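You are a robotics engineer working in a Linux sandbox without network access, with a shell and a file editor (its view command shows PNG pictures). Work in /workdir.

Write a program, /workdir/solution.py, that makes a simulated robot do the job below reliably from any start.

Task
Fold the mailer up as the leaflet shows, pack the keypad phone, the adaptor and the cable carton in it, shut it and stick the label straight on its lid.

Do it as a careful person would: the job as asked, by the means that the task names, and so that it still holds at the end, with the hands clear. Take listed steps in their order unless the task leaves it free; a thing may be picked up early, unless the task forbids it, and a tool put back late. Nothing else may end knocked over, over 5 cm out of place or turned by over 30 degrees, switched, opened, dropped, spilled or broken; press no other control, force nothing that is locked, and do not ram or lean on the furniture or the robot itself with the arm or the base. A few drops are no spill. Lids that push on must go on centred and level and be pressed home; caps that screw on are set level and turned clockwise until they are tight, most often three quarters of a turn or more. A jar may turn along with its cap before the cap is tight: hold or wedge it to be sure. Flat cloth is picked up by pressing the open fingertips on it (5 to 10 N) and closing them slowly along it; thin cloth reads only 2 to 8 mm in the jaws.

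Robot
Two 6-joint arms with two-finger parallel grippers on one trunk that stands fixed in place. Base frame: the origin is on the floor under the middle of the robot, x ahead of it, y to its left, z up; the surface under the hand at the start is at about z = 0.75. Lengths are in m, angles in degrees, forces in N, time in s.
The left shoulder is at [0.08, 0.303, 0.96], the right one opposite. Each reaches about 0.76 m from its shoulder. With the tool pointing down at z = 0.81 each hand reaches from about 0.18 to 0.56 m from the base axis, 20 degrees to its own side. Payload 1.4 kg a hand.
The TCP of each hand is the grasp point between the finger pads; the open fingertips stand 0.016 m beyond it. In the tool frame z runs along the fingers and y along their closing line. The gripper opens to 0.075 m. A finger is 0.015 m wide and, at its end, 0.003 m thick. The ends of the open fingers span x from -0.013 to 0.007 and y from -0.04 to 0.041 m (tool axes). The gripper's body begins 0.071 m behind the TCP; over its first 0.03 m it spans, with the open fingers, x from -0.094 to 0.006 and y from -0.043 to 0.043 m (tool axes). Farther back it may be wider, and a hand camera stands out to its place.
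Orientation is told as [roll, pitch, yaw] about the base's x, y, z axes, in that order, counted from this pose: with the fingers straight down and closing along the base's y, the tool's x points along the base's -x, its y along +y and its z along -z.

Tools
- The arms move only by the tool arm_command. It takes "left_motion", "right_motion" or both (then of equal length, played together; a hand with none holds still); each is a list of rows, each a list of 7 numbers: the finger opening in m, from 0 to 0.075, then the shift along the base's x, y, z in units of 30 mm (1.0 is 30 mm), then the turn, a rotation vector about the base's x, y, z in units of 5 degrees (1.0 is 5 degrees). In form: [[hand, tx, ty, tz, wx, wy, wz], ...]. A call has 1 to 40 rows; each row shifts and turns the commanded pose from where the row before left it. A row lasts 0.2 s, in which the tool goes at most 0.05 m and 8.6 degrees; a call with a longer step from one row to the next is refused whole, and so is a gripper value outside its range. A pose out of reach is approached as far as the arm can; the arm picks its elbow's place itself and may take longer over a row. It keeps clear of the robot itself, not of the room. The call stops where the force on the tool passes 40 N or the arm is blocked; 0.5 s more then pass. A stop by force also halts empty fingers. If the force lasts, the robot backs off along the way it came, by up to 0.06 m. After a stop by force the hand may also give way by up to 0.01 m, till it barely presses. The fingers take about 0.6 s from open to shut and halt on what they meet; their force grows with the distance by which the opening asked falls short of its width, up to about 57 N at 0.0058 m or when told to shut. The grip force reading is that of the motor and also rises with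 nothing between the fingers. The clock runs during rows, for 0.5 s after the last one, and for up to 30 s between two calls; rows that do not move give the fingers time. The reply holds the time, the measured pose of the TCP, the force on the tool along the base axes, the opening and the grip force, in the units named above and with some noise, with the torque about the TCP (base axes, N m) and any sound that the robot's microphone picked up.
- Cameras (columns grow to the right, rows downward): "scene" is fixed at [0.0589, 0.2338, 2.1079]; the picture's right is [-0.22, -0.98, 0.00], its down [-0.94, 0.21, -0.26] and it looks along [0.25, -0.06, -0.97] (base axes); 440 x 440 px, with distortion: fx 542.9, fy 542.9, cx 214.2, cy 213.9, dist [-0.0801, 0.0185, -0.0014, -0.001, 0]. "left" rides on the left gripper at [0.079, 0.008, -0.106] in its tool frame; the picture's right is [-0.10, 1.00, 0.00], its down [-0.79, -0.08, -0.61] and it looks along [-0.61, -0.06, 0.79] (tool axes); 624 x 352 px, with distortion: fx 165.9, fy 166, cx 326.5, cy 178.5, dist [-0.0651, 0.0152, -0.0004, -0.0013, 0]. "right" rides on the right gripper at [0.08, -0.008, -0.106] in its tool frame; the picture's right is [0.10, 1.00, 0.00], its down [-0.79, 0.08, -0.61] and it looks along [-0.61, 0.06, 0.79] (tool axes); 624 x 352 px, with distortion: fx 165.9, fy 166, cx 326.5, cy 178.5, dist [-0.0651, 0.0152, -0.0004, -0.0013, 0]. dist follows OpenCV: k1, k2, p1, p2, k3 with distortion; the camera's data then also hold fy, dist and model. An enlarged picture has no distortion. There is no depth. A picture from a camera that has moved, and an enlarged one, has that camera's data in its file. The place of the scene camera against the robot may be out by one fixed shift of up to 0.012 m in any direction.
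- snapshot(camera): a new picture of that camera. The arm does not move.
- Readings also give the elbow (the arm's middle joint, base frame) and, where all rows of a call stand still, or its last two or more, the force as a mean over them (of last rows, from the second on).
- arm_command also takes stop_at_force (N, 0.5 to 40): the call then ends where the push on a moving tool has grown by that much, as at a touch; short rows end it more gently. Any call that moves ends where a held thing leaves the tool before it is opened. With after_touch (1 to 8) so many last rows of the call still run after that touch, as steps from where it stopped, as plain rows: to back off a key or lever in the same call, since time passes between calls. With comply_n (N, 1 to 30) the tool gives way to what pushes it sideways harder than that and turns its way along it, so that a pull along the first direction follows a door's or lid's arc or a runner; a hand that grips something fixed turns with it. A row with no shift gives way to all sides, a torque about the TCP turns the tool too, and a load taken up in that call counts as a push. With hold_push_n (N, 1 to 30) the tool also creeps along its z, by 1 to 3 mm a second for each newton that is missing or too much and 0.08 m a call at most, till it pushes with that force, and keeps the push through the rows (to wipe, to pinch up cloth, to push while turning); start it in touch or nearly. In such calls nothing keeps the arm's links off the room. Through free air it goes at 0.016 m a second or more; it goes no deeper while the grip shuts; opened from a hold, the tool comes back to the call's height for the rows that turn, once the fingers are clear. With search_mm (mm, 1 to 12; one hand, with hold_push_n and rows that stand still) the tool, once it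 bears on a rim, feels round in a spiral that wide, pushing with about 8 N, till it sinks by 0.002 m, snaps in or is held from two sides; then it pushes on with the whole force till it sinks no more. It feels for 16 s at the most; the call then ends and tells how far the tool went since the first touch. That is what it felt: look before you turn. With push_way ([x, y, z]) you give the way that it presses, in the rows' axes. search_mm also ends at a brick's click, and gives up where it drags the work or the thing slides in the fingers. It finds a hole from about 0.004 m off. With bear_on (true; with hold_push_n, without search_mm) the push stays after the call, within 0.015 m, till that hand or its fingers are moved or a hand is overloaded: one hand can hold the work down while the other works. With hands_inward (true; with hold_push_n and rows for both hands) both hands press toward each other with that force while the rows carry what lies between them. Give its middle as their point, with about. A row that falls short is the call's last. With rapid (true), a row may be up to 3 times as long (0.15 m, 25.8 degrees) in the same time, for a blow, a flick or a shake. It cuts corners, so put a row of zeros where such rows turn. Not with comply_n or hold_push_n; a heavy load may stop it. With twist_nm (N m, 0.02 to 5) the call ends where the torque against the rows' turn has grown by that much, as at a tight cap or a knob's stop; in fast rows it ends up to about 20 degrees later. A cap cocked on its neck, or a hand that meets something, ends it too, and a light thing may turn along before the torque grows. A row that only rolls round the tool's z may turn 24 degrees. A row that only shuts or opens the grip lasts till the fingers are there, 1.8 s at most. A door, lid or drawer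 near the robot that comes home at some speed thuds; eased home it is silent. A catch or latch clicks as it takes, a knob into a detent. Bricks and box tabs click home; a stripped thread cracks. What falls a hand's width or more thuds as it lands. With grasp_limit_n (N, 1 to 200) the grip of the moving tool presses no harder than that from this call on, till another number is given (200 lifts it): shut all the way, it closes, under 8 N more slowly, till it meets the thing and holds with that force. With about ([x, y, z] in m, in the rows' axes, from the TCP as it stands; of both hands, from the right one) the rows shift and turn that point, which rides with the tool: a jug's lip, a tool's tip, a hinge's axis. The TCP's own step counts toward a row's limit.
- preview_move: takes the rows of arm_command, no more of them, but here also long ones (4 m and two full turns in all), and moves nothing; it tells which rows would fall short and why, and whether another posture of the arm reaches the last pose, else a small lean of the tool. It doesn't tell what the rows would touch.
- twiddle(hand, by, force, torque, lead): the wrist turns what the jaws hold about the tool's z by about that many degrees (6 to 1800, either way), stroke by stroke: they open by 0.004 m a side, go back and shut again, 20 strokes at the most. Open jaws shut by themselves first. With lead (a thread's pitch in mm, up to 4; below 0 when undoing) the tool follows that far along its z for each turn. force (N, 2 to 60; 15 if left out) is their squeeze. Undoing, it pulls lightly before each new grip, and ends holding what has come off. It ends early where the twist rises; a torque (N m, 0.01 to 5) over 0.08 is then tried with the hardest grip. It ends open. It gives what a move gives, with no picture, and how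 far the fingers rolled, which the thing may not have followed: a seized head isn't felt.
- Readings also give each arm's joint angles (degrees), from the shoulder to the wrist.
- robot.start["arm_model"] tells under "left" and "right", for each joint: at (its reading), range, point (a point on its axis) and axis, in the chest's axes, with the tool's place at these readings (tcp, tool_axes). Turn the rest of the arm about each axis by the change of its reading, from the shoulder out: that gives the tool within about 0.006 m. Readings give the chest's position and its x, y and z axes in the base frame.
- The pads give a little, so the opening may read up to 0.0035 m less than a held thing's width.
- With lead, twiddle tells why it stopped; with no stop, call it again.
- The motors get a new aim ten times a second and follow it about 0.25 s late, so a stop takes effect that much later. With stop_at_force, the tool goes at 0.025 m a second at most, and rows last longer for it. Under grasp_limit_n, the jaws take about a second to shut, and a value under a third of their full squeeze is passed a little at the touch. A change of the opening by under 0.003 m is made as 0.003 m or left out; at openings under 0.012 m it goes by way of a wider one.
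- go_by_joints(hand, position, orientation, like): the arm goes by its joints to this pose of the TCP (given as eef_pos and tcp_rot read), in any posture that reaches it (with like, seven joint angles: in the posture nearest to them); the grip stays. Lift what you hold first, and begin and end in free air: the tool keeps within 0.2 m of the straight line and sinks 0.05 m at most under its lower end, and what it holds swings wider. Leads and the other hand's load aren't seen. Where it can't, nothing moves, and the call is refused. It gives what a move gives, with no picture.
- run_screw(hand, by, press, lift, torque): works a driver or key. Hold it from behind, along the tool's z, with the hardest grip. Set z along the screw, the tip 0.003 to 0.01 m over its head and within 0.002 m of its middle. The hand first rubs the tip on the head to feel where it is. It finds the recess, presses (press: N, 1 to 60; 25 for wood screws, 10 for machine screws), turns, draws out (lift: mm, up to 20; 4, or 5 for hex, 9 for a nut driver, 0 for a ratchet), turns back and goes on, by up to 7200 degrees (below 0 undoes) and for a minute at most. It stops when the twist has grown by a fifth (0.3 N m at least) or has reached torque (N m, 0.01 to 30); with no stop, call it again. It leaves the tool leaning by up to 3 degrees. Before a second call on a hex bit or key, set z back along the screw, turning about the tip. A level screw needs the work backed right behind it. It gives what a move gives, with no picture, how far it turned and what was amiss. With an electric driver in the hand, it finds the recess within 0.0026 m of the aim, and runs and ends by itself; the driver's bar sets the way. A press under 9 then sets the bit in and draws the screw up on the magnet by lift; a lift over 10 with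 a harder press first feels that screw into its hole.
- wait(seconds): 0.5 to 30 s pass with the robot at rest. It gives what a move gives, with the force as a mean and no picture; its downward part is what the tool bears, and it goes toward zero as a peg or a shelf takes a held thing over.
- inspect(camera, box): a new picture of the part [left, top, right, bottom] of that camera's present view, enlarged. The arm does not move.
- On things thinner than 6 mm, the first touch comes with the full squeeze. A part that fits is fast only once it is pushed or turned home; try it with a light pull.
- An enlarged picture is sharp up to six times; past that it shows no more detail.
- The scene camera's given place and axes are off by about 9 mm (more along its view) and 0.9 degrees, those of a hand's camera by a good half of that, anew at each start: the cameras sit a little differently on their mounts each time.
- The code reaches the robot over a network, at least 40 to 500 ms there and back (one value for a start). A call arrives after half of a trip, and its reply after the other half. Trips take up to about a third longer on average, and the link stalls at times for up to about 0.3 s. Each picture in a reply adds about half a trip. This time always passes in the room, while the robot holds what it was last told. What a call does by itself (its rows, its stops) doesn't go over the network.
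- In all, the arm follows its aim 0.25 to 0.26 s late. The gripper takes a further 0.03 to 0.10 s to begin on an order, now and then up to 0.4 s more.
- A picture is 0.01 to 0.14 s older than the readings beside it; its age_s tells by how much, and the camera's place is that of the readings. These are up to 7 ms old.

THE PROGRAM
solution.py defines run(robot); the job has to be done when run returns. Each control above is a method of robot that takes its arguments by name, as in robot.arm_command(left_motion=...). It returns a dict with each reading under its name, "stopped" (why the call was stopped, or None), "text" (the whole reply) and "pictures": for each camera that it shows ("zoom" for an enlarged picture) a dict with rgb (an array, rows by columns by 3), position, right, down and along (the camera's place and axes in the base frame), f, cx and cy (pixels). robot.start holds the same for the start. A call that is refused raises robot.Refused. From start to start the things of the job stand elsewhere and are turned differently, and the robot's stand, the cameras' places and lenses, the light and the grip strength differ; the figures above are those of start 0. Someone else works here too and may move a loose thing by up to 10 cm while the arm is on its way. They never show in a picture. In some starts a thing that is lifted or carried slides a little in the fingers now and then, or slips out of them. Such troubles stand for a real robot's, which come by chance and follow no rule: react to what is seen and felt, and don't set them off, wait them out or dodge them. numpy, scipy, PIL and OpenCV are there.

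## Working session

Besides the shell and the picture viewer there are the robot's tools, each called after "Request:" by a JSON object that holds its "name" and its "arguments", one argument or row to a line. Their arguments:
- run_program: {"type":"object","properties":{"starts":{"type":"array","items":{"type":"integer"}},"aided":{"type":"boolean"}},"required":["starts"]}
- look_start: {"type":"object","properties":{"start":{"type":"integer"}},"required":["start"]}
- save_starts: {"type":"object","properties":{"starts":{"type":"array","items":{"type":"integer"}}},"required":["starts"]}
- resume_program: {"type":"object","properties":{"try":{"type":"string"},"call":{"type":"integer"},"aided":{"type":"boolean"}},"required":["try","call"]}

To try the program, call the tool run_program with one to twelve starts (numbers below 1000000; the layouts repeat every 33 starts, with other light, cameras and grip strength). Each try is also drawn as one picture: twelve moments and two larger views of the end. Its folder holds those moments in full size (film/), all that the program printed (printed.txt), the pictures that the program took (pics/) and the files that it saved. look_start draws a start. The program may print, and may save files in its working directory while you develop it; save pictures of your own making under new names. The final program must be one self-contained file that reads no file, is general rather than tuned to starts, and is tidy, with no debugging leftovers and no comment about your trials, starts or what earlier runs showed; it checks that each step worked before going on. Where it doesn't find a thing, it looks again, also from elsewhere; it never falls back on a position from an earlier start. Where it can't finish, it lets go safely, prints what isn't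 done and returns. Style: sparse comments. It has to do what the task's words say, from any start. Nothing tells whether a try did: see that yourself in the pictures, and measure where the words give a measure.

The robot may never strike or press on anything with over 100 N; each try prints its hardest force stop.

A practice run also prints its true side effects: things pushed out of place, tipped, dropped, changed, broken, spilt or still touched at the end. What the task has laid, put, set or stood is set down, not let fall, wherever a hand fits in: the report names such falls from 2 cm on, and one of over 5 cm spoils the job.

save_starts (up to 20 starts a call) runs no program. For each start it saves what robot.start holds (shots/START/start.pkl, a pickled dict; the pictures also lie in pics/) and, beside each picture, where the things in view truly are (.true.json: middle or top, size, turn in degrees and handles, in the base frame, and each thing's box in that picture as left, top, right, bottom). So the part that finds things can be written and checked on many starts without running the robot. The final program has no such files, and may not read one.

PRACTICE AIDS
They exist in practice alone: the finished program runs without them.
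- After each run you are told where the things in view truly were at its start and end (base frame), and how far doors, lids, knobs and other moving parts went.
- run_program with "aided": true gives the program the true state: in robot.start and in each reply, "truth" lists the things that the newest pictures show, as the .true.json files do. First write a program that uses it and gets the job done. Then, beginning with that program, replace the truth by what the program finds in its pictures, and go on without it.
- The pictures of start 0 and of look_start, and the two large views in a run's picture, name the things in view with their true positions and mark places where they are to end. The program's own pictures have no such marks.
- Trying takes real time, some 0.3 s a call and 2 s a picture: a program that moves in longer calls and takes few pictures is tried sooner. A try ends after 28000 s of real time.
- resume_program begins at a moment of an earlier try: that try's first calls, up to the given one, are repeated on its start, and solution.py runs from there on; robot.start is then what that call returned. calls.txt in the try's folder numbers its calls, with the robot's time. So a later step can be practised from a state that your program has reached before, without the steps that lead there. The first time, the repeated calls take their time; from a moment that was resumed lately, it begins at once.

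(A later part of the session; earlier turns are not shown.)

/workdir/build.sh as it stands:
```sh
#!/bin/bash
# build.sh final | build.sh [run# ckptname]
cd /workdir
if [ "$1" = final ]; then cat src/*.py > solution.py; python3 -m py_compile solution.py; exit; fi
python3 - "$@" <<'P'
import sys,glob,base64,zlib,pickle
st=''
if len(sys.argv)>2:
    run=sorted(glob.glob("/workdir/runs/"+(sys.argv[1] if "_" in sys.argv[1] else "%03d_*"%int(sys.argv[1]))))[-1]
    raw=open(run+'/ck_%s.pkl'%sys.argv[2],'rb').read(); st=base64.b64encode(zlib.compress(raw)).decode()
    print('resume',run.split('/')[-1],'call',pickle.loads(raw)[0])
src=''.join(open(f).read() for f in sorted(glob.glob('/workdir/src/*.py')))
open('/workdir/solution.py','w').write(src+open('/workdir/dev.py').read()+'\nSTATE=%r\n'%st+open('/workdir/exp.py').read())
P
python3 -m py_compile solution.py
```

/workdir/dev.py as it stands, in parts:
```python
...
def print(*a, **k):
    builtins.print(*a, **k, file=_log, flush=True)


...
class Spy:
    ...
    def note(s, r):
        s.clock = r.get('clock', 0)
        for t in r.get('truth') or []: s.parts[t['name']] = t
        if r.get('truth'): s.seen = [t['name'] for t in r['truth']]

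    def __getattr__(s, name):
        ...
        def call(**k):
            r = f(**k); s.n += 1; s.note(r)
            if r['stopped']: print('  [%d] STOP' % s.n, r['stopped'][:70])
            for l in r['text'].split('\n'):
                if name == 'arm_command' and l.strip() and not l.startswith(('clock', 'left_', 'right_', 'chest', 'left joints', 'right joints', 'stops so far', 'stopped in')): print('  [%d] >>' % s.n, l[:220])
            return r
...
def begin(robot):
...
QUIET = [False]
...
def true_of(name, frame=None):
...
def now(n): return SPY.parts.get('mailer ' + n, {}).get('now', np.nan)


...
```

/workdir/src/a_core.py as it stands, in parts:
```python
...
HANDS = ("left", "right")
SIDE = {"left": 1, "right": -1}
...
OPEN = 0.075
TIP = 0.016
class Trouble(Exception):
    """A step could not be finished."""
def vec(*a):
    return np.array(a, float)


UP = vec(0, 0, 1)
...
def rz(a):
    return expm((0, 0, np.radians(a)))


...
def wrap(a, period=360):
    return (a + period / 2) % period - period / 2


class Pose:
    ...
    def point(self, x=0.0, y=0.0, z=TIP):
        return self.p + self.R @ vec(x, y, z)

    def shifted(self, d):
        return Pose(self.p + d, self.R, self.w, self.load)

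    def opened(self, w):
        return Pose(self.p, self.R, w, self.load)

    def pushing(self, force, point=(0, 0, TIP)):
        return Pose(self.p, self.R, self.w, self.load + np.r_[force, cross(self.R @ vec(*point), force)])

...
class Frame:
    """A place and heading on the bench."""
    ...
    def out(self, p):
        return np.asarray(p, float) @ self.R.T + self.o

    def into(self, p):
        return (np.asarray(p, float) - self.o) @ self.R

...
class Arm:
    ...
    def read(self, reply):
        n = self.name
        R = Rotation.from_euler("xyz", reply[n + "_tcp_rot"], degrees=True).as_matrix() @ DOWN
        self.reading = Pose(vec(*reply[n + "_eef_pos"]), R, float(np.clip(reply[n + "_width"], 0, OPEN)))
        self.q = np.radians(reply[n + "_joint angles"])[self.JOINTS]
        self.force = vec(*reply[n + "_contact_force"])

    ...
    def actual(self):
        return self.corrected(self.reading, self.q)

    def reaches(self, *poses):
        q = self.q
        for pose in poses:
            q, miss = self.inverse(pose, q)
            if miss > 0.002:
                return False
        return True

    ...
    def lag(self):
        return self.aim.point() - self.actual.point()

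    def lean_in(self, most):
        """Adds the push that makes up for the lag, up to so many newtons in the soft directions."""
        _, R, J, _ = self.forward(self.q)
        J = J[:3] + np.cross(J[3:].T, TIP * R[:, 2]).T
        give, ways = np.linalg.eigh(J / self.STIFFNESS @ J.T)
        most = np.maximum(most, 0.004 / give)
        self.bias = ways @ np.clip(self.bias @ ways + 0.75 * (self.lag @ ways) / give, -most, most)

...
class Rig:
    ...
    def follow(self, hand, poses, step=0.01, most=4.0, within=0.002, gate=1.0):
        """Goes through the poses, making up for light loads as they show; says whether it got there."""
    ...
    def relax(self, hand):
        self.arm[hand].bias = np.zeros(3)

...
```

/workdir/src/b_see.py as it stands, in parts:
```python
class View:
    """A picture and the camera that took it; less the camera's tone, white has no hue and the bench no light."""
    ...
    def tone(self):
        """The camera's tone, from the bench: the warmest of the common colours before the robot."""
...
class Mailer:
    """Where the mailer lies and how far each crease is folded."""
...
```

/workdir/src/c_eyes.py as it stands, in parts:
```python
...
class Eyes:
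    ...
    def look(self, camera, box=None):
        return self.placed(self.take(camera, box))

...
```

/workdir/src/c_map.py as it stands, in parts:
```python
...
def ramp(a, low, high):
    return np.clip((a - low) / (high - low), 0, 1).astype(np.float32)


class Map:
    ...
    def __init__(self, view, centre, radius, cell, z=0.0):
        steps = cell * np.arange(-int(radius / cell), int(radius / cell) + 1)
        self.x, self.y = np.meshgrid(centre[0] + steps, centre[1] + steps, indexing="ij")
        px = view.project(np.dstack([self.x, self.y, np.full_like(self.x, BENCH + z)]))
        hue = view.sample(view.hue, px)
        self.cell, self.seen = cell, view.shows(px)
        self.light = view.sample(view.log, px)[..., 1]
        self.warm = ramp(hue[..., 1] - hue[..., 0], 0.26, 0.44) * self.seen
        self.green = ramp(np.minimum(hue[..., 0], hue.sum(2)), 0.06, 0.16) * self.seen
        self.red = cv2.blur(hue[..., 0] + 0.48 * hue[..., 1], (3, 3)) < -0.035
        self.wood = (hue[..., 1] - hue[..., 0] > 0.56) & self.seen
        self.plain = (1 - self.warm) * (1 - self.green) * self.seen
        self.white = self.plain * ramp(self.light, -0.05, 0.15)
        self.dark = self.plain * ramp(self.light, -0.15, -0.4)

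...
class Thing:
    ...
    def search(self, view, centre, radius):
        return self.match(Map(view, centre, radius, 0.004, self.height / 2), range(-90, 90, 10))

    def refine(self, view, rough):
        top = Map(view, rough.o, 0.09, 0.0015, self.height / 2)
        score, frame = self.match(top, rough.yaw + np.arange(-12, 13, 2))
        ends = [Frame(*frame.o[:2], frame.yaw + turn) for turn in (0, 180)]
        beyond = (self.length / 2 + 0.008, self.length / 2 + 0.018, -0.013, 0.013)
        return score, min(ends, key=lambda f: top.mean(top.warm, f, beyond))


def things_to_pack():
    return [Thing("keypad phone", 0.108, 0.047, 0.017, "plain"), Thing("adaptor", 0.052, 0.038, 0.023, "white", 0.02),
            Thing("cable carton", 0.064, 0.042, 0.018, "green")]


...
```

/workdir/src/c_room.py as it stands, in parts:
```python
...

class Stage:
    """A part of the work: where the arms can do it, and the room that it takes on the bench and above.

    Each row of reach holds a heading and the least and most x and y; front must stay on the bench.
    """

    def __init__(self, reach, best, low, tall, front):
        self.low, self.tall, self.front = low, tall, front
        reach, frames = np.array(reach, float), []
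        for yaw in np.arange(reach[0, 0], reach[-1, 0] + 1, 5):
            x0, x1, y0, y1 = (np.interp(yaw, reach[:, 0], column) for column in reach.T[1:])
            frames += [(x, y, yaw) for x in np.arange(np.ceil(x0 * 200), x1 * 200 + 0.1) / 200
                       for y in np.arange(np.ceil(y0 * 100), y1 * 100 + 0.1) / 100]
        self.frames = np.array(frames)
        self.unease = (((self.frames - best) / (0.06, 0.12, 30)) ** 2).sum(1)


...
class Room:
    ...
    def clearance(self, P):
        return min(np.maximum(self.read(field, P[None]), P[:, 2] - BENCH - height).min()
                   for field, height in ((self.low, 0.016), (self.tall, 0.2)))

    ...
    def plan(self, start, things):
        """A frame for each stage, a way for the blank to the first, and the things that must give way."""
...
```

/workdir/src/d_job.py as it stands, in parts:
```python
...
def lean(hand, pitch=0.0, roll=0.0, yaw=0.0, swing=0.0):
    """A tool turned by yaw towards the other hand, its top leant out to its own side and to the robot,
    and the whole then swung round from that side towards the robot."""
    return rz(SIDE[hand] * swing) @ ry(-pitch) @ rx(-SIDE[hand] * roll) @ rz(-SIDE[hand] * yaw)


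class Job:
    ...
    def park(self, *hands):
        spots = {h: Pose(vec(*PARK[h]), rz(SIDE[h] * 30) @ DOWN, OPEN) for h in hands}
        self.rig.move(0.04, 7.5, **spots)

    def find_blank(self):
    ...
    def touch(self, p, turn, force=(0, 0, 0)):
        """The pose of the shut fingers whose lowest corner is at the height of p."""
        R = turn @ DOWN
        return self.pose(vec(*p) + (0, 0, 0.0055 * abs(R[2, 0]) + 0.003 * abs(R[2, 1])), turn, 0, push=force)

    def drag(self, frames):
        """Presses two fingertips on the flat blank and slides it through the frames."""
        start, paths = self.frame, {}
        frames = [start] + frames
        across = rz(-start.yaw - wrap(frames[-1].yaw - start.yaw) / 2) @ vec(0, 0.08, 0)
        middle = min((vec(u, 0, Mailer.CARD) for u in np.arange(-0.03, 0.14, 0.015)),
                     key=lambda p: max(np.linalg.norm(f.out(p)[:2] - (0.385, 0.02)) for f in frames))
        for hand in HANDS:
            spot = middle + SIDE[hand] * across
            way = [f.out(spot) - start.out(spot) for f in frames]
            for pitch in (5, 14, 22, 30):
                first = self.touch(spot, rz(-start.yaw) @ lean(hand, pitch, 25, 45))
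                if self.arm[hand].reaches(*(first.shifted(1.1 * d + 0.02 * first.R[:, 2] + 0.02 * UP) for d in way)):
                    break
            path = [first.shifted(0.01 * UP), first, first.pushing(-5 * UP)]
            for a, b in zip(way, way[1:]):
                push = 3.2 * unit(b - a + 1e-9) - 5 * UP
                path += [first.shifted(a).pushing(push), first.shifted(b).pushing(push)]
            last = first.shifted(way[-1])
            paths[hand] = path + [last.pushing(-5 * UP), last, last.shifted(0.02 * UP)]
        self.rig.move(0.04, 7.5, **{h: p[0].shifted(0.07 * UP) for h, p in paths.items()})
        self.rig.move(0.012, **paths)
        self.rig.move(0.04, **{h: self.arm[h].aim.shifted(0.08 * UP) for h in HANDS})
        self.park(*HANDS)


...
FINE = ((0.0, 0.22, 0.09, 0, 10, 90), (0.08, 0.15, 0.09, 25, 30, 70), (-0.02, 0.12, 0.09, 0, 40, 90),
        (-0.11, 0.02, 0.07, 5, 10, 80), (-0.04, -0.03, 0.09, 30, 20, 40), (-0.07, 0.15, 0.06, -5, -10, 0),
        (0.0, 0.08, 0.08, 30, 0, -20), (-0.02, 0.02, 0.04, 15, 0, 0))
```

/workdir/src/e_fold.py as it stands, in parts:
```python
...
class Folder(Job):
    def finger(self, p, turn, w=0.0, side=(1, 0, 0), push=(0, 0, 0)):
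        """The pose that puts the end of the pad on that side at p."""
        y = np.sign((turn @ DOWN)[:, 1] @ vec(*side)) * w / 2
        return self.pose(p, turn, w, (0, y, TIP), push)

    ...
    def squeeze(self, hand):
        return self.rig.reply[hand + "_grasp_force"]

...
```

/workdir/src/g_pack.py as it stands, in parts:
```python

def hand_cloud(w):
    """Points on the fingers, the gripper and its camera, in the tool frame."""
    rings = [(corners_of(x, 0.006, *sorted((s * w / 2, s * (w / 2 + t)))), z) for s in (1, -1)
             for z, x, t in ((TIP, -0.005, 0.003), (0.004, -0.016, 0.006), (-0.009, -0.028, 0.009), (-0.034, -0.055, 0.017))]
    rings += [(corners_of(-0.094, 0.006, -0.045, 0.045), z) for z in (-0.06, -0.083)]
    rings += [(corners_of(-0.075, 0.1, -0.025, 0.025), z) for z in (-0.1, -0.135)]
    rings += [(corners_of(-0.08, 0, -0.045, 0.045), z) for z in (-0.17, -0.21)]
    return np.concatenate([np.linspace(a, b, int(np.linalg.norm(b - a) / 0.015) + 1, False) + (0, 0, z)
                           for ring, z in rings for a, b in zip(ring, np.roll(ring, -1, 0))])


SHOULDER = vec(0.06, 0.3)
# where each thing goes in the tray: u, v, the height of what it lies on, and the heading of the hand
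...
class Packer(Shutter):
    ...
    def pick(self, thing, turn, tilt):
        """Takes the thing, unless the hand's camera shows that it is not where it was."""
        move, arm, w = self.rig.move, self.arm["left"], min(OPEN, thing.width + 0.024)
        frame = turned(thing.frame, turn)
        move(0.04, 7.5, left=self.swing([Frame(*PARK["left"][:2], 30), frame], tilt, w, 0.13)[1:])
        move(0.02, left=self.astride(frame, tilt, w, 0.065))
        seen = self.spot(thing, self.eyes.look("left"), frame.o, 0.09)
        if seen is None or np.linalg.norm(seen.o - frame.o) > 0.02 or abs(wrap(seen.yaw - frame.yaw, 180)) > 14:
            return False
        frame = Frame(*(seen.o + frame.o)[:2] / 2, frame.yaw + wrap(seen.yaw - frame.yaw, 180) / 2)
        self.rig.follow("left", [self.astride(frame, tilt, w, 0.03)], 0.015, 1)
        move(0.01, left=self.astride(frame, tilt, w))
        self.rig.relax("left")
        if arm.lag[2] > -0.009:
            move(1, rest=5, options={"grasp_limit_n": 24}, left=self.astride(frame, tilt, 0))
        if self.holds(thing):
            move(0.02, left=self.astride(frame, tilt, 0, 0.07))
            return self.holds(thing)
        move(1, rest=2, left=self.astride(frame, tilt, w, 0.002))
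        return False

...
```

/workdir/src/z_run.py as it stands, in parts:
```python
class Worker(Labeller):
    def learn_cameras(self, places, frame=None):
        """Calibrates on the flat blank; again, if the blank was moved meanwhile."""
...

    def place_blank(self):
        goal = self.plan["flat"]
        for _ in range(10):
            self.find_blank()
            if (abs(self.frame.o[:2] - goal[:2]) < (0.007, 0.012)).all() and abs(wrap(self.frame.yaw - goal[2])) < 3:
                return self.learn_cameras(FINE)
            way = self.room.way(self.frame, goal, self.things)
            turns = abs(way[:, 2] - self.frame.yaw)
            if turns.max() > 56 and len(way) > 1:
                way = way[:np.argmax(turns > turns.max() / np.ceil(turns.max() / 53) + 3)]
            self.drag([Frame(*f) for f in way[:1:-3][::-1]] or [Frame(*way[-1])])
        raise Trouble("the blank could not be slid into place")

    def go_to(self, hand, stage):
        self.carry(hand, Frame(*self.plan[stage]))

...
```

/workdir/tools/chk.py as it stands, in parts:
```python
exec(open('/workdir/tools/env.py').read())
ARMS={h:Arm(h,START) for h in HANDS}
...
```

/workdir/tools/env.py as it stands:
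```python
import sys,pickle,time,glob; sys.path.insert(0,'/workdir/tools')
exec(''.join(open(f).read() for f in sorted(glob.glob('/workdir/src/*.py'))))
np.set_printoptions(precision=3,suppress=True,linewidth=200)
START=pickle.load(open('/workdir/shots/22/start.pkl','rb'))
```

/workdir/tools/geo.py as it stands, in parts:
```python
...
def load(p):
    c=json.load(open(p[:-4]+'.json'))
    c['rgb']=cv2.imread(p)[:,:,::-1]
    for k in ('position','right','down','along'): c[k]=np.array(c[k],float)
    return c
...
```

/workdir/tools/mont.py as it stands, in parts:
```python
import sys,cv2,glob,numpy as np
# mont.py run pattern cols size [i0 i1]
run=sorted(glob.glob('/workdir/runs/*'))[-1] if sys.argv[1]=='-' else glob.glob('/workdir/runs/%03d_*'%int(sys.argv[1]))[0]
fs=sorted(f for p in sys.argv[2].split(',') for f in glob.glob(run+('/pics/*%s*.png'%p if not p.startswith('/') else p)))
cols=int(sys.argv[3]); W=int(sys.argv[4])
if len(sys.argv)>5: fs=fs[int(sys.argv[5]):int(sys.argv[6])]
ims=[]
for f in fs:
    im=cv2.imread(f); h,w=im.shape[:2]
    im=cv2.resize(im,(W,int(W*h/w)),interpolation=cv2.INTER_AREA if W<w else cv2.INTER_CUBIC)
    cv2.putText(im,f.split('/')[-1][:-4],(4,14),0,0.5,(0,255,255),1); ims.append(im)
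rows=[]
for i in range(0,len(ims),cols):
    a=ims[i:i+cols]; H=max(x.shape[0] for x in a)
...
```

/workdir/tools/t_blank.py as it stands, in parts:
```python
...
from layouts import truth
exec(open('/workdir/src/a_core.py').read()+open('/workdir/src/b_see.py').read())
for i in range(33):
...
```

View /workdir/view/a.png

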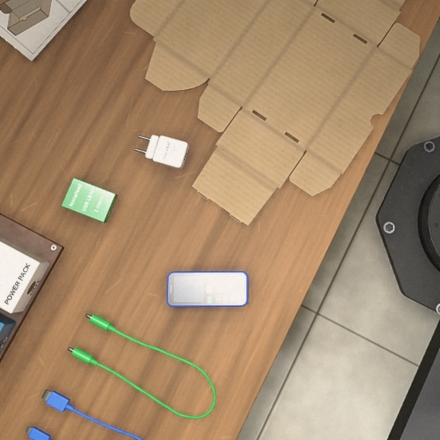

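```bash
cd /workdir && cat > tools/pic.py <<'E'
exec(open('/workdir/tools/env.py').read())
import json
def pic(path):
    d=json.load(open(path.replace('.png','.json'))); d['rgb']=cv2.imread(path)[...,::-1].copy(); return d
def view(run,name,camera='scene'):
    r=sorted(glob.glob(f'/workdir/runs/{run}*'))[-1]
    return View(pic(f'{r}/pics/{name}.png'),View(pic(f'{r}/pics/000_{camera}.png')).tone())
E
python3 - <<'P'
exec(open('/workdir/tools/pic.py').read())
v=view('080_start119','024_zoom'); print(np.round(v.hue[184:220:4,66:114:4,0],2)); print(np.round(v.hue[184:220:4,66:114:4,1],2))
for t in things_to_pack():
    s,f=t.search(v,vec(.48,.28),.3); print(t.name,s,t.refine(v,f)[0],f.place)
P
```

```text
[[-0.23  0.12  0.29  0.19  0.17  0.13  0.06 -0.05 -0.16 -0.21 -0.23 -0.22]
 [-0.14  0.28  0.3   0.16  0.22  0.2   0.13  0.1   0.08  0.01 -0.12 -0.19]
 [ 0.07  0.34  0.25  0.21  0.28  0.25  0.13  0.14  0.13  0.09  0.07  0.03]
 [ 0.26  0.35  0.21  0.27  0.3   0.24  0.15  0.21  0.18  0.11  0.1   0.06]
 [ 0.37  0.31  0.22  0.33  0.31  0.23  0.22  0.25  0.18  0.14  0.14  0.11]
 [ 0.38  0.23  0.3   0.34  0.29  0.17  0.27  0.26  0.16  0.19  0.17  0.18]
 [ 0.11  0.27  0.34  0.35  0.27  0.24  0.31  0.26  0.21  0.23  0.2   0.18]
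 [-0.23 -0.17 -0.01  0.19  0.28  0.32  0.32  0.28  0.26  0.25  0.24  0.  ]
 [-0.24 -0.24 -0.24 -0.22 -0.12  0.08  0.25  0.29  0.29  0.26  0.24 -0.15]]
[[ 0.47  0.13 -0.13 -0.11 -0.1  -0.07  0.05  0.26  0.37  0.44  0.45  0.45]
 [ 0.4  -0.07 -0.13 -0.1  -0.11 -0.11 -0.09 -0.07 -0.02  0.14  0.32  0.41]
 [ 0.19 -0.14 -0.12 -0.12 -0.13 -0.12 -0.1  -0.1  -0.09 -0.08 -0.06  0.04]
 [-0.03 -0.14 -0.12 -0.13 -0.13 -0.12 -0.1  -0.12 -0.11 -0.09 -0.09 -0.08]
 [-0.14 -0.14 -0.12 -0.14 -0.14 -0.12 -0.12 -0.12 -0.11 -0.1  -0.1  -0.08]
 [-0.14 -0.11 -0.14 -0.15 -0.14 -0.11 -0.13 -0.13 -0.1  -0.11 -0.1  -0.05]
 [ 0.18 -0.03 -0.13 -0.15 -0.13 -0.13 -0.13 -0.13 -0.12 -0.12 -0.11  0.13]
 [ 0.45  0.41  0.29  0.07 -0.09 -0.13 -0.14 -0.13 -0.12 -0.12 -0.09  0.3 ]
 [ 0.46  0.46  0.45  0.44  0.37  0.18 -0.02 -0.12 -0.13 -0.13  0.03  0.4 ]]
keypad phone 0.9155639 0.9260013 [ 0.484  0.38  30.   ]
adaptor 0.92846495 0.93379974 [ 0.62   0.236 10.   ]
cable carton 0.7003635 0.71308863 [ 0.684  0.348 10.   ]
```

```bash
cd /workdir && python3 - <<'P'
s=open('src/c_map.py').read()
s=s.replace("self.green = ramp(np.minimum(hue[..., 0], hue.sum(2)), 0.06, 0.16) * self.seen","self.green = ramp(hue[..., 0], 0.05, 0.13) * ramp(hue.sum(2), -0.12, -0.02) * self.seen")
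open('src/c_map.py','w').write(s)

s=open('src/a_core.py').read()
s=s.replace('''    def lean_in(self, most):''','''    def lean_in(self, most, axes=(1, 1, 1)):''')
s=s.replace("0.75 * (self.lag @ ways) / give","0.75 * (self.lag * axes @ ways) / give")
open('src/a_core.py','w').write(s)

s=open('src/d_job.py').read()
a=s.index('    def drag(self, frames):'); b=s.index('ROUGH = ')
s=s[:a]+'''    def drag_spots(self, hand, frames):
        """The places on the blank that this hand can follow through the frames, each with its track and pose."""
        for spot in DRAG_SPOTS:
            track = np.array([f.out(spot) for f in frames])
            if (SIDE[hand] * track[:, 1]).min() < -0.07 or track[:, 0].min() < max(0.29, self.room.edge + 0.02):
                continue
            for pitch in (5, 16, 27):
                first = self.touch(spot, rz(-self.frame.yaw) @ lean(hand, pitch, 22, 45))
                poses = [first.shifted(p - track[0]) for p in track]
                if (self.arm[hand].reaches(*(p.shifted(0.03 * first.R[:, 2] + 0.03 * UP) for p in poses))
                        and min(self.room.clearance(hand_cloud(0) @ p.R.T + p.p) for p in poses) > 0.008):
                    yield track, poses, pitch
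                    break

    def drag(self, frames):
        """Presses two fingertips, far apart, on the flat blank and slides it through the frames."""
        frames = [self.frame] + frames
        pairs = [(np.linalg.norm(a[0][0] - b[0][0]) - 0.002 * (a[2] + b[2]), a[1], b[1])
                 for a, b in itertools.product(*(list(self.drag_spots(h, frames)) for h in HANDS))
                 if (a[0] - b[0])[:, 1].min() > 0.11]
        if not pairs:
            return False
        paths, ways = {}, dict(zip(HANDS, max(pairs, key=lambda pair: pair[0])[1:]))
        for hand, way in ways.items():
            paths[hand] = [way[0].shifted(0.01 * UP), way[0], way[0].pushing(-6 * UP)]
            for a, b in zip(way, way[1:]):
                push = 3.2 * (b.p - a.p) / max(0.004, np.linalg.norm(b.p - a.p)) - 6 * UP
                paths[hand] += [a.pushing(push), b.pushing(push)]
        self.rig.move(0.04, 7.5, **{h: way[0].shifted(0.08 * UP) for h, way in ways.items()})
        moved = self.rig.move(0.012, **paths)
        for _ in range(2):
            if moved and max(np.linalg.norm(self.arm[h].lag[:2]) for h in HANDS) > 0.004:
                for hand in HANDS:
                    self.arm[hand].lean_in(2, (1, 1, 0))
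                moved = self.rig.move(0.012, **{h: self.arm[h].aim for h in HANDS})
        for hand in HANDS:
            self.rig.relax(hand)
        ends = {h: ways[h][-1].shifted((self.arm[h].actual.p - ways[h][-1].p) * (1, 1, 0)) for h in HANDS}
        self.rig.move(0.015, **{h: [end.pushing(-6 * UP), end, end.shifted(0.015 * UP)] for h, end in ends.items()})
        self.rig.move(0.04, **{h: end.shifted(0.1 * UP) for h, end in ends.items()})
        self.park(*HANDS)
        return True


DRAG_SPOTS = [(u, s * v, Mailer.CARD) for u, v in ((0, 0.2), (0, 0.13), (0, 0.06), (-0.085, 0.115), (-0.09, 0.05), (0.085, 0.115),
                                                   (0.09, 0.04), (0.18, 0.11), (0.17, 0.04), (0.245, 0.04)) for s in (1, -1)]
'''+s[b:]
open('src/d_job.py','w').write(s)

s=open('src/g_pack.py').read()
a=s.index('def hand_cloud'); b=s.index('SHOULDER = ')
cloud=s[a:b]; s=s[:a]+s[b:]
s=s.replace('''        seen = self.spot(thing, self.eyes.look("left"), frame.o, 0.09)
        if seen is None or np.linalg.norm(seen.o - frame.o) > 0.02 or abs(wrap(seen.yaw - frame.yaw, 180)) > 14:
            return False
        frame = Frame(*(seen.o + frame.o)[:2] / 2, frame.yaw + wrap(seen.yaw - frame.yaw, 180) / 2)
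''','''        seen = self.spot(thing, self.eyes.look("left"), frame.o, 0.09)
        if seen is None or np.linalg.norm(seen.o - frame.o) > 0.022 or abs(wrap(seen.yaw - frame.yaw, 180)) > 14:
            return False
''')
open('src/g_pack.py','w').write(s)
s=open('src/c_room.py').read()
s=s.replace('class Stage:',cloud+'class Stage:')
open('src/c_room.py','w').write(s)

s=open('src/z_run.py').read()
a=s.index('    def place_blank'); b=s.index('    def go_to')
s=s[:a]+'''    def place_blank(self):
        goal = self.plan["flat"]
        for attempt in range(14):
            self.find_blank()
            if (abs(self.frame.o[:2] - goal[:2]) < (0.007, 0.012)).all() and abs(wrap(self.frame.yaw - goal[2])) < 3:
                return self.learn_cameras(FINE)
            way = self.room.way(self.frame, goal, self.things)
            turns = abs(wrap(way[:, 2] - self.frame.yaw))
            for most in (58, 42, 27, 12):
                part = way[:max(2, np.argmax(turns > most))] if turns.max() > most else way
                if self.drag([Frame(*f) for f in part[:1:-3][::-1]] or [Frame(*part[-1])]):
                    break
        raise Trouble("the blank could not be slid into place")

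'''+s[b:]
open('src/z_run.py','w').write(s)

s=open('dev.py').read()
s=s.replace("r['stopped'][:70])","r['stopped'][:200], r.get('left_contact_force'), r.get('right_contact_force'))")
s=s.replace("s.clock = r.get('clock', 0)","s.clock = r.get('clock') or getattr(s, 'clock', 0)")
open('dev.py','w').write(s)
P
cat > exp.py <<'E'
def run(robot):
    j=begin(robot); self=j; u=-.043
    def span(angle=0, w=OPEN, far=0, near=0, z=0):
        gap = min(OPEN, w + 0.003)
        pose = self.finger((u, 0.075, Mailer.CARD + z), lean("left", 2.5 - angle, 0, 90), gap, push=-far * UP)
        return pose.pushing(-near * UP, (0, -gap / 2, TIP)).opened(w)
    move, notch = self.rig.move, 0.0032
    def tips():
        a=j.arm['left'].actual; print('     tips',*[np.round(j.frame.into(a.point(0,s*a.w/2))*1000,1) for s in (1,-1)]) if 0 else None
        w=j.arm['left'].reading.w; print('     tips',*[np.round(j.frame.into(a.point(0,s*w/2))*1000,1) for s in (1,-1)], now('front wall'))
    box=(256,110,396,210)
    move(0.04, 7.5, left=span(z=0.04))
    self.rig.follow("left", [span(z=0.008)], 0.015, 0); tips()
    move(0.01, left=[span(far=3, near=2), span(far=15, near=4)]); tips(); j.eyes.look('left',box)
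    for w in OPEN - notch * np.arange(1, 5):
        move(1, rest=1, left=span(0, w, 15, 4)); tips()
    j.eyes.look('left',box)
    lifts = np.interp(range(0, 36, 4), (0, 8, 16, 32), (0, 3, 4, 2))
    move(1, 5, left=[span(4 * k, w - notch * (1 + k // 5), 19, -lift) for k, lift in enumerate(lifts)]); tips(); j.eyes.look('left',box)
E
./build.sh 080_start22 place_blank
```

```text
resume 080_start22 call 86
```

Request:
{"name": "resume_program", "arguments": {
  "try": "080_start22",
  "call": 86,
  "aided": true
}}

```text
start 22: the program ran to its end; ended at 176 s after 13 calls; force stops 0; side effects: mp box front is still touched; picture: runs/081_start22/film.png
truly, at the start (base frame, m): mailer middle [0.383, -0.005, 0.751], turned -96.0 degrees; keypad phone middle [0.407, 0.303, 0.758], turned 165.0 degrees; mailer inside top [0.387, -0.005, 0.753], turned -96.0 degrees; adaptor middle [0.557, 0.204, 0.761], turned -84.0 degrees; cable carton middle [0.68, 0.129, 0.759], turned 166.0 degrees; label middle [0.544, -0.313, 0.825], turned -106.0 degrees; mailer right front ear middle [0.287, -0.111, 0.751], turned to -0.0 degrees (shut 90.0, open 0.0); mailer right outer wall middle [0.369, -0.132, 0.751], turned to -0.0 degrees (shut 90.0, open 0.0); mailer right wall top middle [0.365, -0.166, 0.751], turned to 0.0 degrees (shut 90.0, open 0.0); mailer front wall middle [0.299, 0.005, 0.751], turned to -0.0 degrees (shut 90.0, open 0.0); mailer right inner wall middle [0.361, -0.2, 0.751], turned to 0.0 degrees (shut 90.0, open 0.0); mailer right back ear middle [0.454, -0.13, 0.751], turned to 0.0 degrees (shut 90.0, open 0.0); mailer back wall middle [0.468, -0.014, 0.751], turned to -0.0 degrees (shut 90.0, open 0.0); mailer left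 front ear middle [0.313, 0.12, 0.751], turned to -0.0 degrees (shut 90.0, open 0.0); mailer left wall top middle [0.401, 0.157, 0.751], turned to 0.0 degrees (shut 90.0, open 0.0); mailer left inner wall middle [0.405, 0.191, 0.751], turned to 0.0 degrees (shut 90.0, open 0.0)
truly, at the end (base frame, m): mailer middle [0.389, -0.031, 0.752], turned -84.0 degrees; keypad phone middle [0.407, 0.303, 0.758], turned 165.0 degrees; mailer inside top [0.393, -0.031, 0.753], turned -84.0 degrees; adaptor middle [0.557, 0.204, 0.761], turned -84.0 degrees; cable carton middle [0.68, 0.129, 0.759], turned 166.0 degrees; label middle [0.544, -0.313, 0.825], turned -106.0 degrees; mailer left front ear middle [0.293, 0.075, 0.752], turned to 0.1 degrees (shut 90.0, open 0.0); mailer front wall middle [0.304, -0.04, 0.751], turned to 0.1 degrees (shut 90.0, open 0.0); mailer left outer wall middle [0.375, 0.095, 0.752], turned to 0.5 degrees (shut 90.0, open 0.0); mailer left wall top middle [0.372, 0.13, 0.752], turned to -0.0 degrees (shut 90.0, open 0.0); mailer left inner wall middle [0.368, 0.164, 0.752], turned to -0.0 degrees (shut 90.0, open 0.0); mailer left back ear middle [0.46, 0.093, 0.752], turned to 0.1 degrees (shut 90.0, open 0.0); mailer back wall middle [0.474, -0.022, 0.752], turned to -0.0 degrees (shut 90.0, open 0.0); mailer right front ear middle [0.317, -0.156, 0.752], turned to 0.0 degrees (shut 90.0, open 0.0); mailer right outer wall middle [0.402, -0.158, 0.752], turned to 0.1 degrees (shut 90.0, open 0.0); mailer left lid wing middle [0.546, 0.094, 0.752], turned to 0.1 degrees (shut 90.0, open 0.0)
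truly, parts that move: mailer right front ear turns from 90 (shut) to 0 (open) degrees: -0 at the start, -0 to -0 on the way, 0 at the end; mailer right outer wall turns from 90 (shut) to 0 (open) degrees: -0 at the start, -0 to 0.1 on the way, 0.1 at the end; mailer right wall top turns from 90 (shut) to 0 (open) degrees: 0 at the start, 0 to 0 on the way, -0 at the end; mailer front wall turns from 90 (shut) to 0 (open) degrees: -0 at the start, -0 to 0.9 on the way, 0.1 at the end; mailer right inner wall turns from 90 (shut) to 0 (open) degrees: 0 at the start, 0 to 0 on the way, -0 at the end; mailer right back ear turns from 90 (shut) to 0 (open) degrees: 0 at the start, 0 to 0.1 on the way, 0.1 at the end; mailer back wall turns from 90 (shut) to 0 (open) degrees: -0 at the start, -0.1 to -0 on the way, -0 at the end; mailer left front ear turns from 90 (shut) to 0 (open) degrees: -0 at the start, -0 to 0.1 on the way, 0.1 at the end
```

```bash
cd /workdir; cut -c1-140 runs/081_start22/log.txt; python3 tools/mont.py 81 '*zoom.png' 3 520
```

```text
87 run+11 L[-84 75 41] F[-2 2 0] w75 m[10 -4 1] 0 
88 follow+5 L[-84 77 10] F[0 -1 1] w75 m[10 -4 1] 0 
89 follow+5 L[-82 76 8] F[0 0 0] w75 m[10 -4 1] 0 
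90 follow+5 L[-80 74 9] F[1 -1 0] w75 m[10 -4 1] 0 
     tips [-42.7  74.3  11.3] [-117.7   74.1    7.4] 0.1
91 run+13 L[-83 76 -2] F[-3 0 22] w75 m[10 -4 1] 0 
     tips [-45.9  76.4  -0.3] [-120.8   76.5   -3.6] 0.1
93 run+15 L[-82 76 -2] F[-3 -1 22] w72 m[10 -4 1] 0 
     tips [-46.4  76.2  -0.6] [-118.    76.2   -4.4] 0.1
94 run+15 L[-82 76 -2] F[-4 0 20] w71 g14 m[10 -4 1] 0 
     tips [-46.   76.2  -0.1] [-117.3   76.3   -3.6] 0.4
95 run+15 L[-82 76 -2] F[-3 -2 21] w67 g11 m[11 -3 2] -1 
     tips [-48.8  76.3  -0.1] [-116.    76.4   -2.9] 0.9
96 run+15 L[-83 76 -1] F[-5 0 21] w64 g12 m[12 -3 2] -1 
     tips [-50.9  76.5  -0.2] [-115.1   76.5   -2.5] 0.6
98 run+18 L[-76 76 15] F[0 -2 18] w55 m[14 -4 2] -1 
     tips [-52.4  76.2   1.3] [-99.7  76.1  29.2] 0.1Traceback (most recent call last):
  File "/workdir/tools/mont.py", line 17, in <module>
    cv2.imwrite('/workdir/view/a.png',np.vstack(rows)); print(run,len(fs))
                                      ~~~~~~~~~^^^^^^
    return _nx.concatenate(arrs, 0, dtype=dtype, casting=casting)
           ~~~~~~~~~~~~~~~^^^^^^^^^^^^^^^^^^^^^^^^^^^^^^^^^^^^^^^
ValueError: need at least one array to concatenate
```

View /workdir/view/a.png

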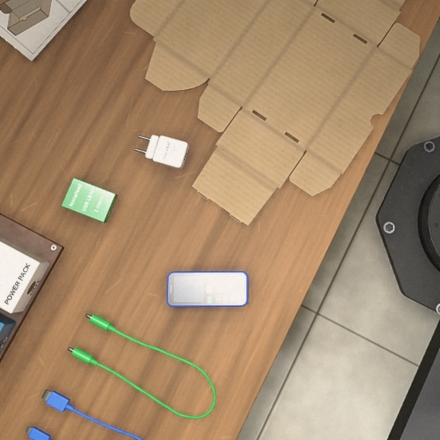

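```bash
cd /workdir && cat tools/mont.py | head -20; ls runs/081_start22/pics | tr '\n' ' '; python3 tools/mont.py 81 zoom 3 520
```

```text
import sys,cv2,glob,numpy as np
# mont.py run pattern cols size [i0 i1]
run=sorted(glob.glob('/workdir/runs/*'))[-1] if sys.argv[1]=='-' else glob.glob('/workdir/runs/%03d_*'%int(sys.argv[1]))[0]
fs=sorted(f for p in sys.argv[2].split(',') for f in glob.glob(run+('/pics/*%s*.png'%p if not p.startswith('/') else p)))
cols=int(sys.argv[3]); W=int(sys.argv[4])
if len(sys.argv)>5: fs=fs[int(sys.argv[5]):int(sys.argv[6])]
ims=[]
for f in fs:
    im=cv2.imread(f); h,w=im.shape[:2]
    im=cv2.resize(im,(W,int(W*h/w)),interpolation=cv2.INTER_AREA if W<w else cv2.INTER_CUBIC)
    cv2.putText(im,f.split('/')[-1][:-4],(4,14),0,0.5,(0,255,255),1); ims.append(im)
rows=[]
for i in range(0,len(ims),cols):
    a=ims[i:i+cols]; H=max(x.shape[0] for x in a)
    a=[np.pad(x,((0,H-x.shape[0]),(0,0),(0,0))) for x in a]
    a+=[np.zeros((H,W,3),np.uint8)]*(cols-len(a)); rows.append(np.hstack(a))
cv2.imwrite('/workdir/view/a.png',np.vstack(rows)); print(run,len(fs))
107_zoom.json 107_zoom.png 115_zoom.json 115_zoom.png 120_zoom.json 120_zoom.png 122_zoom.json 122_zoom.png /workdir/runs/081_start22 4
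```

View /workdir/view/a.png

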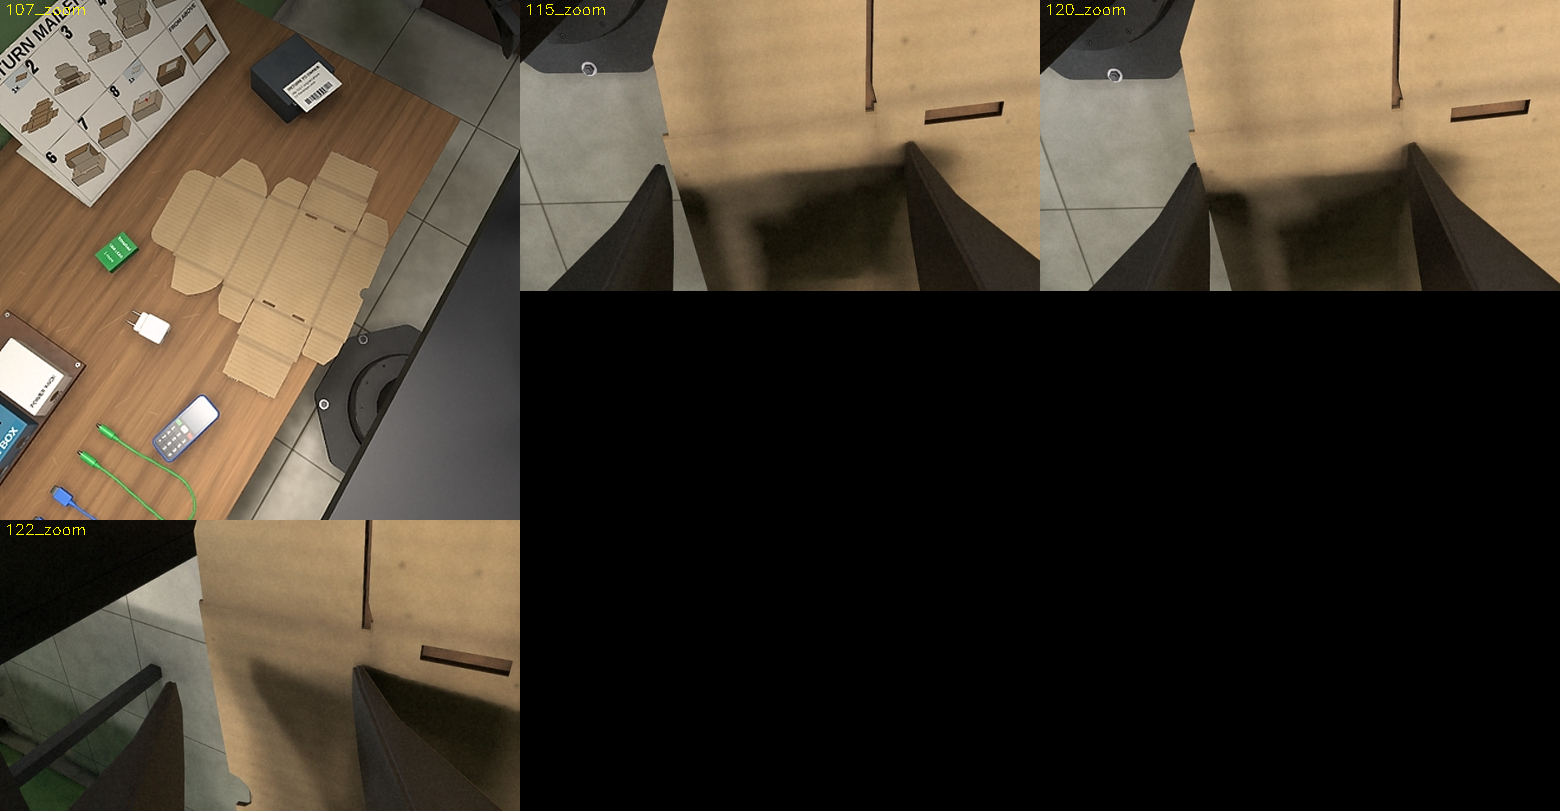

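```bash
cd /workdir && cat > exp.py <<'E'
def run(robot):
    j=begin(robot); self=j; u=-.043; QUIET[0]=1
    def span(angle=0, w=OPEN, far=0, near=0, z=0, ahead=0):
        gap = min(OPEN, w + 0.003)
        pose = self.finger((u, 0.06, Mailer.CARD + z), lean("left", 2.5 - angle, 0, 90), gap, push=vec(ahead,0,-far))
        return pose.pushing(-near * UP, (0, -gap / 2, TIP)).opened(w)
    move, notch = self.rig.move, 0.0032
    def tips(tag=''):
        a=j.arm['left'].actual; w=j.arm['left'].reading.w; print('   ',tag,*[np.round(j.frame.into(a.point(0,s*w/2))*1000,1) for s in (1,-1)], 'fw',now('front wall'),'g',j.squeeze('left'),'F',np.round(j.arm['left'].force),true_of('mailer',j.frame))
    def start(n=3,ahead=0):
        move(0.04, 7.5, left=span(z=0.04))
        self.rig.follow("left", [span(z=0.008)], 0.015, 0)
        move(0.01, left=[span(far=3, near=2), span(far=15, near=4)]); tips('down')
        for w in OPEN - notch * np.arange(1, n+1): move(1, rest=1, left=span(0, w, 17, 4,ahead=ahead))
        tips('shut'); return w
    def end(a,w):
        move(1, left=span(a, w, 2)); move(1, rest=1, left=span(a, OPEN, z=0.002)); move(0.02, left=[span(a, z=0.02), span(5, z=0.05)]); tips('end')
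        return now('front wall')>4
    w=start()
    for a in (0,2,4,6,8,11,14):
        move(1,5,left=span(a,w,19,-min(a/2,4))); tips(a)
    if end(14,w): return
    w=start(ahead=5)
    for a in (0,3,6,9,12,15):
        move(1,5,left=span(a,w,19,-min(a/2,4),ahead=5)); tips(a)
    if end(14,w): return
    w=start()
    move(1,8.4,left=[span(a,w,19,-min(a/2,4)) for a in (8,16,24,32)]); tips('fast')
    if end(32,w): return
    w=start(ahead=5)
    move(1,8.4,left=[span(a,w,19,-min(a/2,4),ahead=5) for a in (8,16,24,32)]); tips('fast push')
    if end(32,w): return
E
./build.sh 080_start22 place_blank
```

```text
resume 080_start22 call 86
```

Request:
{"name": "resume_program", "arguments": {
  "try": "080_start22",
  "call": 86,
  "aided": true
}}

```text
start 22: the program ran to its end; ended at 218 s after 46 calls; force stops 0; side effects: none; picture: runs/082_start22/film.png
truly, at the start (base frame, m): mailer middle [0.383, -0.005, 0.751], turned -96.0 degrees; keypad phone middle [0.407, 0.303, 0.758], turned 165.0 degrees; mailer inside top [0.387, -0.005, 0.753], turned -96.0 degrees; adaptor middle [0.557, 0.204, 0.761], turned -84.0 degrees; cable carton middle [0.68, 0.129, 0.759], turned 166.0 degrees; label middle [0.544, -0.313, 0.825], turned -106.0 degrees; mailer right front ear middle [0.287, -0.111, 0.751], turned to -0.0 degrees (shut 90.0, open 0.0); mailer right outer wall middle [0.369, -0.132, 0.751], turned to -0.0 degrees (shut 90.0, open 0.0); mailer right wall top middle [0.365, -0.166, 0.751], turned to 0.0 degrees (shut 90.0, open 0.0); mailer front wall middle [0.299, 0.005, 0.751], turned to -0.0 degrees (shut 90.0, open 0.0); mailer right inner wall middle [0.361, -0.2, 0.751], turned to 0.0 degrees (shut 90.0, open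 0.0); mailer right back ear middle [0.454, -0.13, 0.751], turned to 0.0 degrees (shut 90.0, open 0.0); mailer back wall middle [0.468, -0.014, 0.751], turned to -0.0 degrees (shut 90.0, open 0.0); mailer left front ear middle [0.313, 0.12, 0.751], turned to -0.0 degrees (shut 90.0, open 0.0); mailer left wall top middle [0.401, 0.157, 0.751], turned to 0.0 degrees (shut 90.0, open 0.0); mailer left inner wall middle [0.405, 0.191, 0.751], turned to 0.0 degrees (shut 90.0, open 0.0)
truly, at the end (base frame, m): mailer middle [0.389, -0.031, 0.751], turned -84.0 degrees; keypad phone middle [0.407, 0.303, 0.758], turned 165.0 degrees; mailer inside top [0.393, -0.03, 0.753], turned -84.0 degrees; adaptor middle [0.557, 0.204, 0.761], turned -84.0 degrees; cable carton middle [0.68, 0.129, 0.759], turned 166.0 degrees; label middle [0.544, -0.313, 0.825], turned -106.0 degrees; mailer front wall middle [0.304, -0.039, 0.756], turned to 9.2 degrees (shut 90.0, open 0.0); mailer left front ear middle [0.293, 0.076, 0.756], turned to 0.0 degrees (shut 90.0, open 0.0); mailer left outer wall middle [0.376, 0.096, 0.752], turned to 0.7 degrees (shut 90.0, open 0.0); mailer left wall top middle [0.372, 0.131, 0.752], turned to -0.1 degrees (shut 90.0, open 0.0); mailer left inner wall middle [0.369, 0.165, 0.753], turned to -0.0 degrees (shut 90.0, open 0.0); mailer right front ear middle [0.317, -0.155, 0.756], turned to 0.0 degrees (shut 90.0, open 0.0); mailer left back ear middle [0.46, 0.094, 0.752], turned to 0.0 degrees (shut 90.0, open 0.0); mailer back wall middle [0.474, -0.022, 0.751], turned to -0.0 degrees (shut 90.0, open 0.0); mailer right outer wall middle [0.401, -0.158, 0.752], turned to 0.2 degrees (shut 90.0, open 0.0); mailer right wall top middle [0.405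, -0.192, 0.752], turned to -0.0 degrees (shut 90.0, open 0.0)
truly, parts that move: mailer right front ear turns from 90 (shut) to 0 (open) degrees: -0 at the start, -0 to -0 on the way, 0 at the end; mailer right outer wall turns from 90 (shut) to 0 (open) degrees: -0 at the start, -0 to 0.2 on the way, 0.2 at the end; mailer right wall top turns from 90 (shut) to 0 (open) degrees: 0 at the start, 0 to 0 on the way, -0 at the end; mailer front wall turns from 90 (shut) to 0 (open) degrees: -0 at the start, -0 to 15 on the way, 9.2 at the end; mailer right inner wall turns from 90 (shut) to 0 (open) degrees: 0 at the start, 0 to 0 on the way, -0 at the end; mailer right back ear turns from 90 (shut) to 0 (open) degrees: 0 at the start, 0 to 0 on the way, 0 at the end; mailer back wall turns from 90 (shut) to 0 (open) degrees: -0 at the start, -0 to -0 on the way, -0 at the end; mailer left front ear turns from 90 (shut) to 0 (open) degrees: -0 at the start, -0 to -0 on the way, 0 at the end
```

```bash
cd /workdir; cut -c1-140 runs/082_start22/log.txt
```

```text
    down [-46.   61.6  -0.4] [-120.9   61.6   -3.9] fw 0.1 g 0.0 F [-1. -2. 21.] [10 -4  1] 0 t0
    shut [-48.8  61.7  -0.9] [-116.    61.9   -3.8] fw 0.7 g 9.0 F [-4. -1. 22.] [11 -4  2] -1 t0
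    0 [-49.   61.5   0. ] [-116.1   61.7   -2.8] fw 0.7 g 9.3 F [-2. -1. 17.] [11 -4  2] -1 t0
    2 [-48.9  61.5  -0.4] [-116.1   61.7   -0.9] fw 2.1 g 8.7 F [-3. -1. 18.] [11 -3  2] -1 t0
    4 [-48.6  61.6  -0.1] [-115.7   61.7    2. ] fw 4.5 g 8.6 F [-3. -1. 19.] [11 -3  1] -1 t0
    6 [-48.4  61.6  -0.1] [-115.5   61.7    4. ] fw 6.5 g 8.0 F [-2. -2. 19.] [11 -3  1] -1 t0
    8 [-48.4  61.6   0.6] [-115.    61.7    6.9] fw 8.7 g 7.8 F [-3.  1. 17.] [11 -3  1] -1 t0
    11 [-48.   61.6   0.8] [-114.2   61.8   10.5] fw 11.8 g 7.0 F [-3. -1. 15.] [11 -3  1] -1 t0
    14 [-47.9  61.6   0.8] [-113.3   61.7   13.7] fw 15.0 g 6.0 F [-4. -0. 15.] [11 -3  1] -1 t0
    end [-40.7  58.4  52.9] [-115.3   57.9   55.4] fw 0.0 g 0.0 F [ 3. -4. -1.] [12 -3  1] -1 t0
    down [-44.7  61.6  -0.9] [-119.3   61.1   -4.5] fw 0.0 g 0.1 F [-1. -1. 21.] [12 -3  1] -1 t0
    shut [-43.2  63.1  -0. ] [-111.8   62.8   -4.1] fw 0.5 g 16.8 F [-8. -2. 22.] [12 -3  2] -1 t0
    0 [-43.5  62.6   0.6] [-112.1   62.3   -3.2] fw 0.6 g 16.7 F [-6. -2. 18.] [12 -3  1] -1 t0
    3 [-43.3  62.9   0.1] [-112.    62.6   -0.2] fw 4.0 g 15.6 F [-7. -3. 19.] [13 -4  1] -1 t0
    6 [-43.   62.8   0.5] [-111.6   62.5    3.6] fw 7.3 g 16.0 F [-7.  0. 17.] [13 -4  1] -1 t0
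    9 [-42.5  62.9   1. ] [-110.6   62.6    8.2] fw 11.3 g 14.0 F [-7. -1. 16.] [13 -4  1] -1 t0
    12 [-42.1  62.9   1.2] [-109.4   62.6   11.2] fw 14.2 g 13.4 F [-6. -0. 16.] [13 -4  1] -1 t0
    15 [-41.9  62.8   1. ] [-108.6   62.6   14.7] fw 15.0 g 12.0 F [-6. -0. 16.] [13 -4  1] -1 t0
    end [-41.6  60.6  52.6] [-116.3   60.1   55. ] fw 0.5 g 0.0 F [ 1. -2. -1.] [14 -4  2] -1 t0
    down [-45.3  61.3  -0.6] [-119.9   60.8   -4.5] fw 0.5 g 0.1 F [-2.  0. 22.] [14 -4  1] -1 t0
    shut [-45.5  61.7  -0.7] [-113.2   61.7   -5.3] fw 0.6 g 12.1 F [-4. -1. 22.] [14 -4  2] -1 t0
    fast [-43.2  60.9   2. ] [-100.4   61.2   33. ] fw 9.2 g 0.0 F [-1.  1. 14.] [14 -4  1] -1 t0
    end [-41.4  58.2  55.7] [-116.    57.9   58.5] fw 9.2 g 0.1 F [ 2. -2. -0.] [14 -4  1] -1 t0
```

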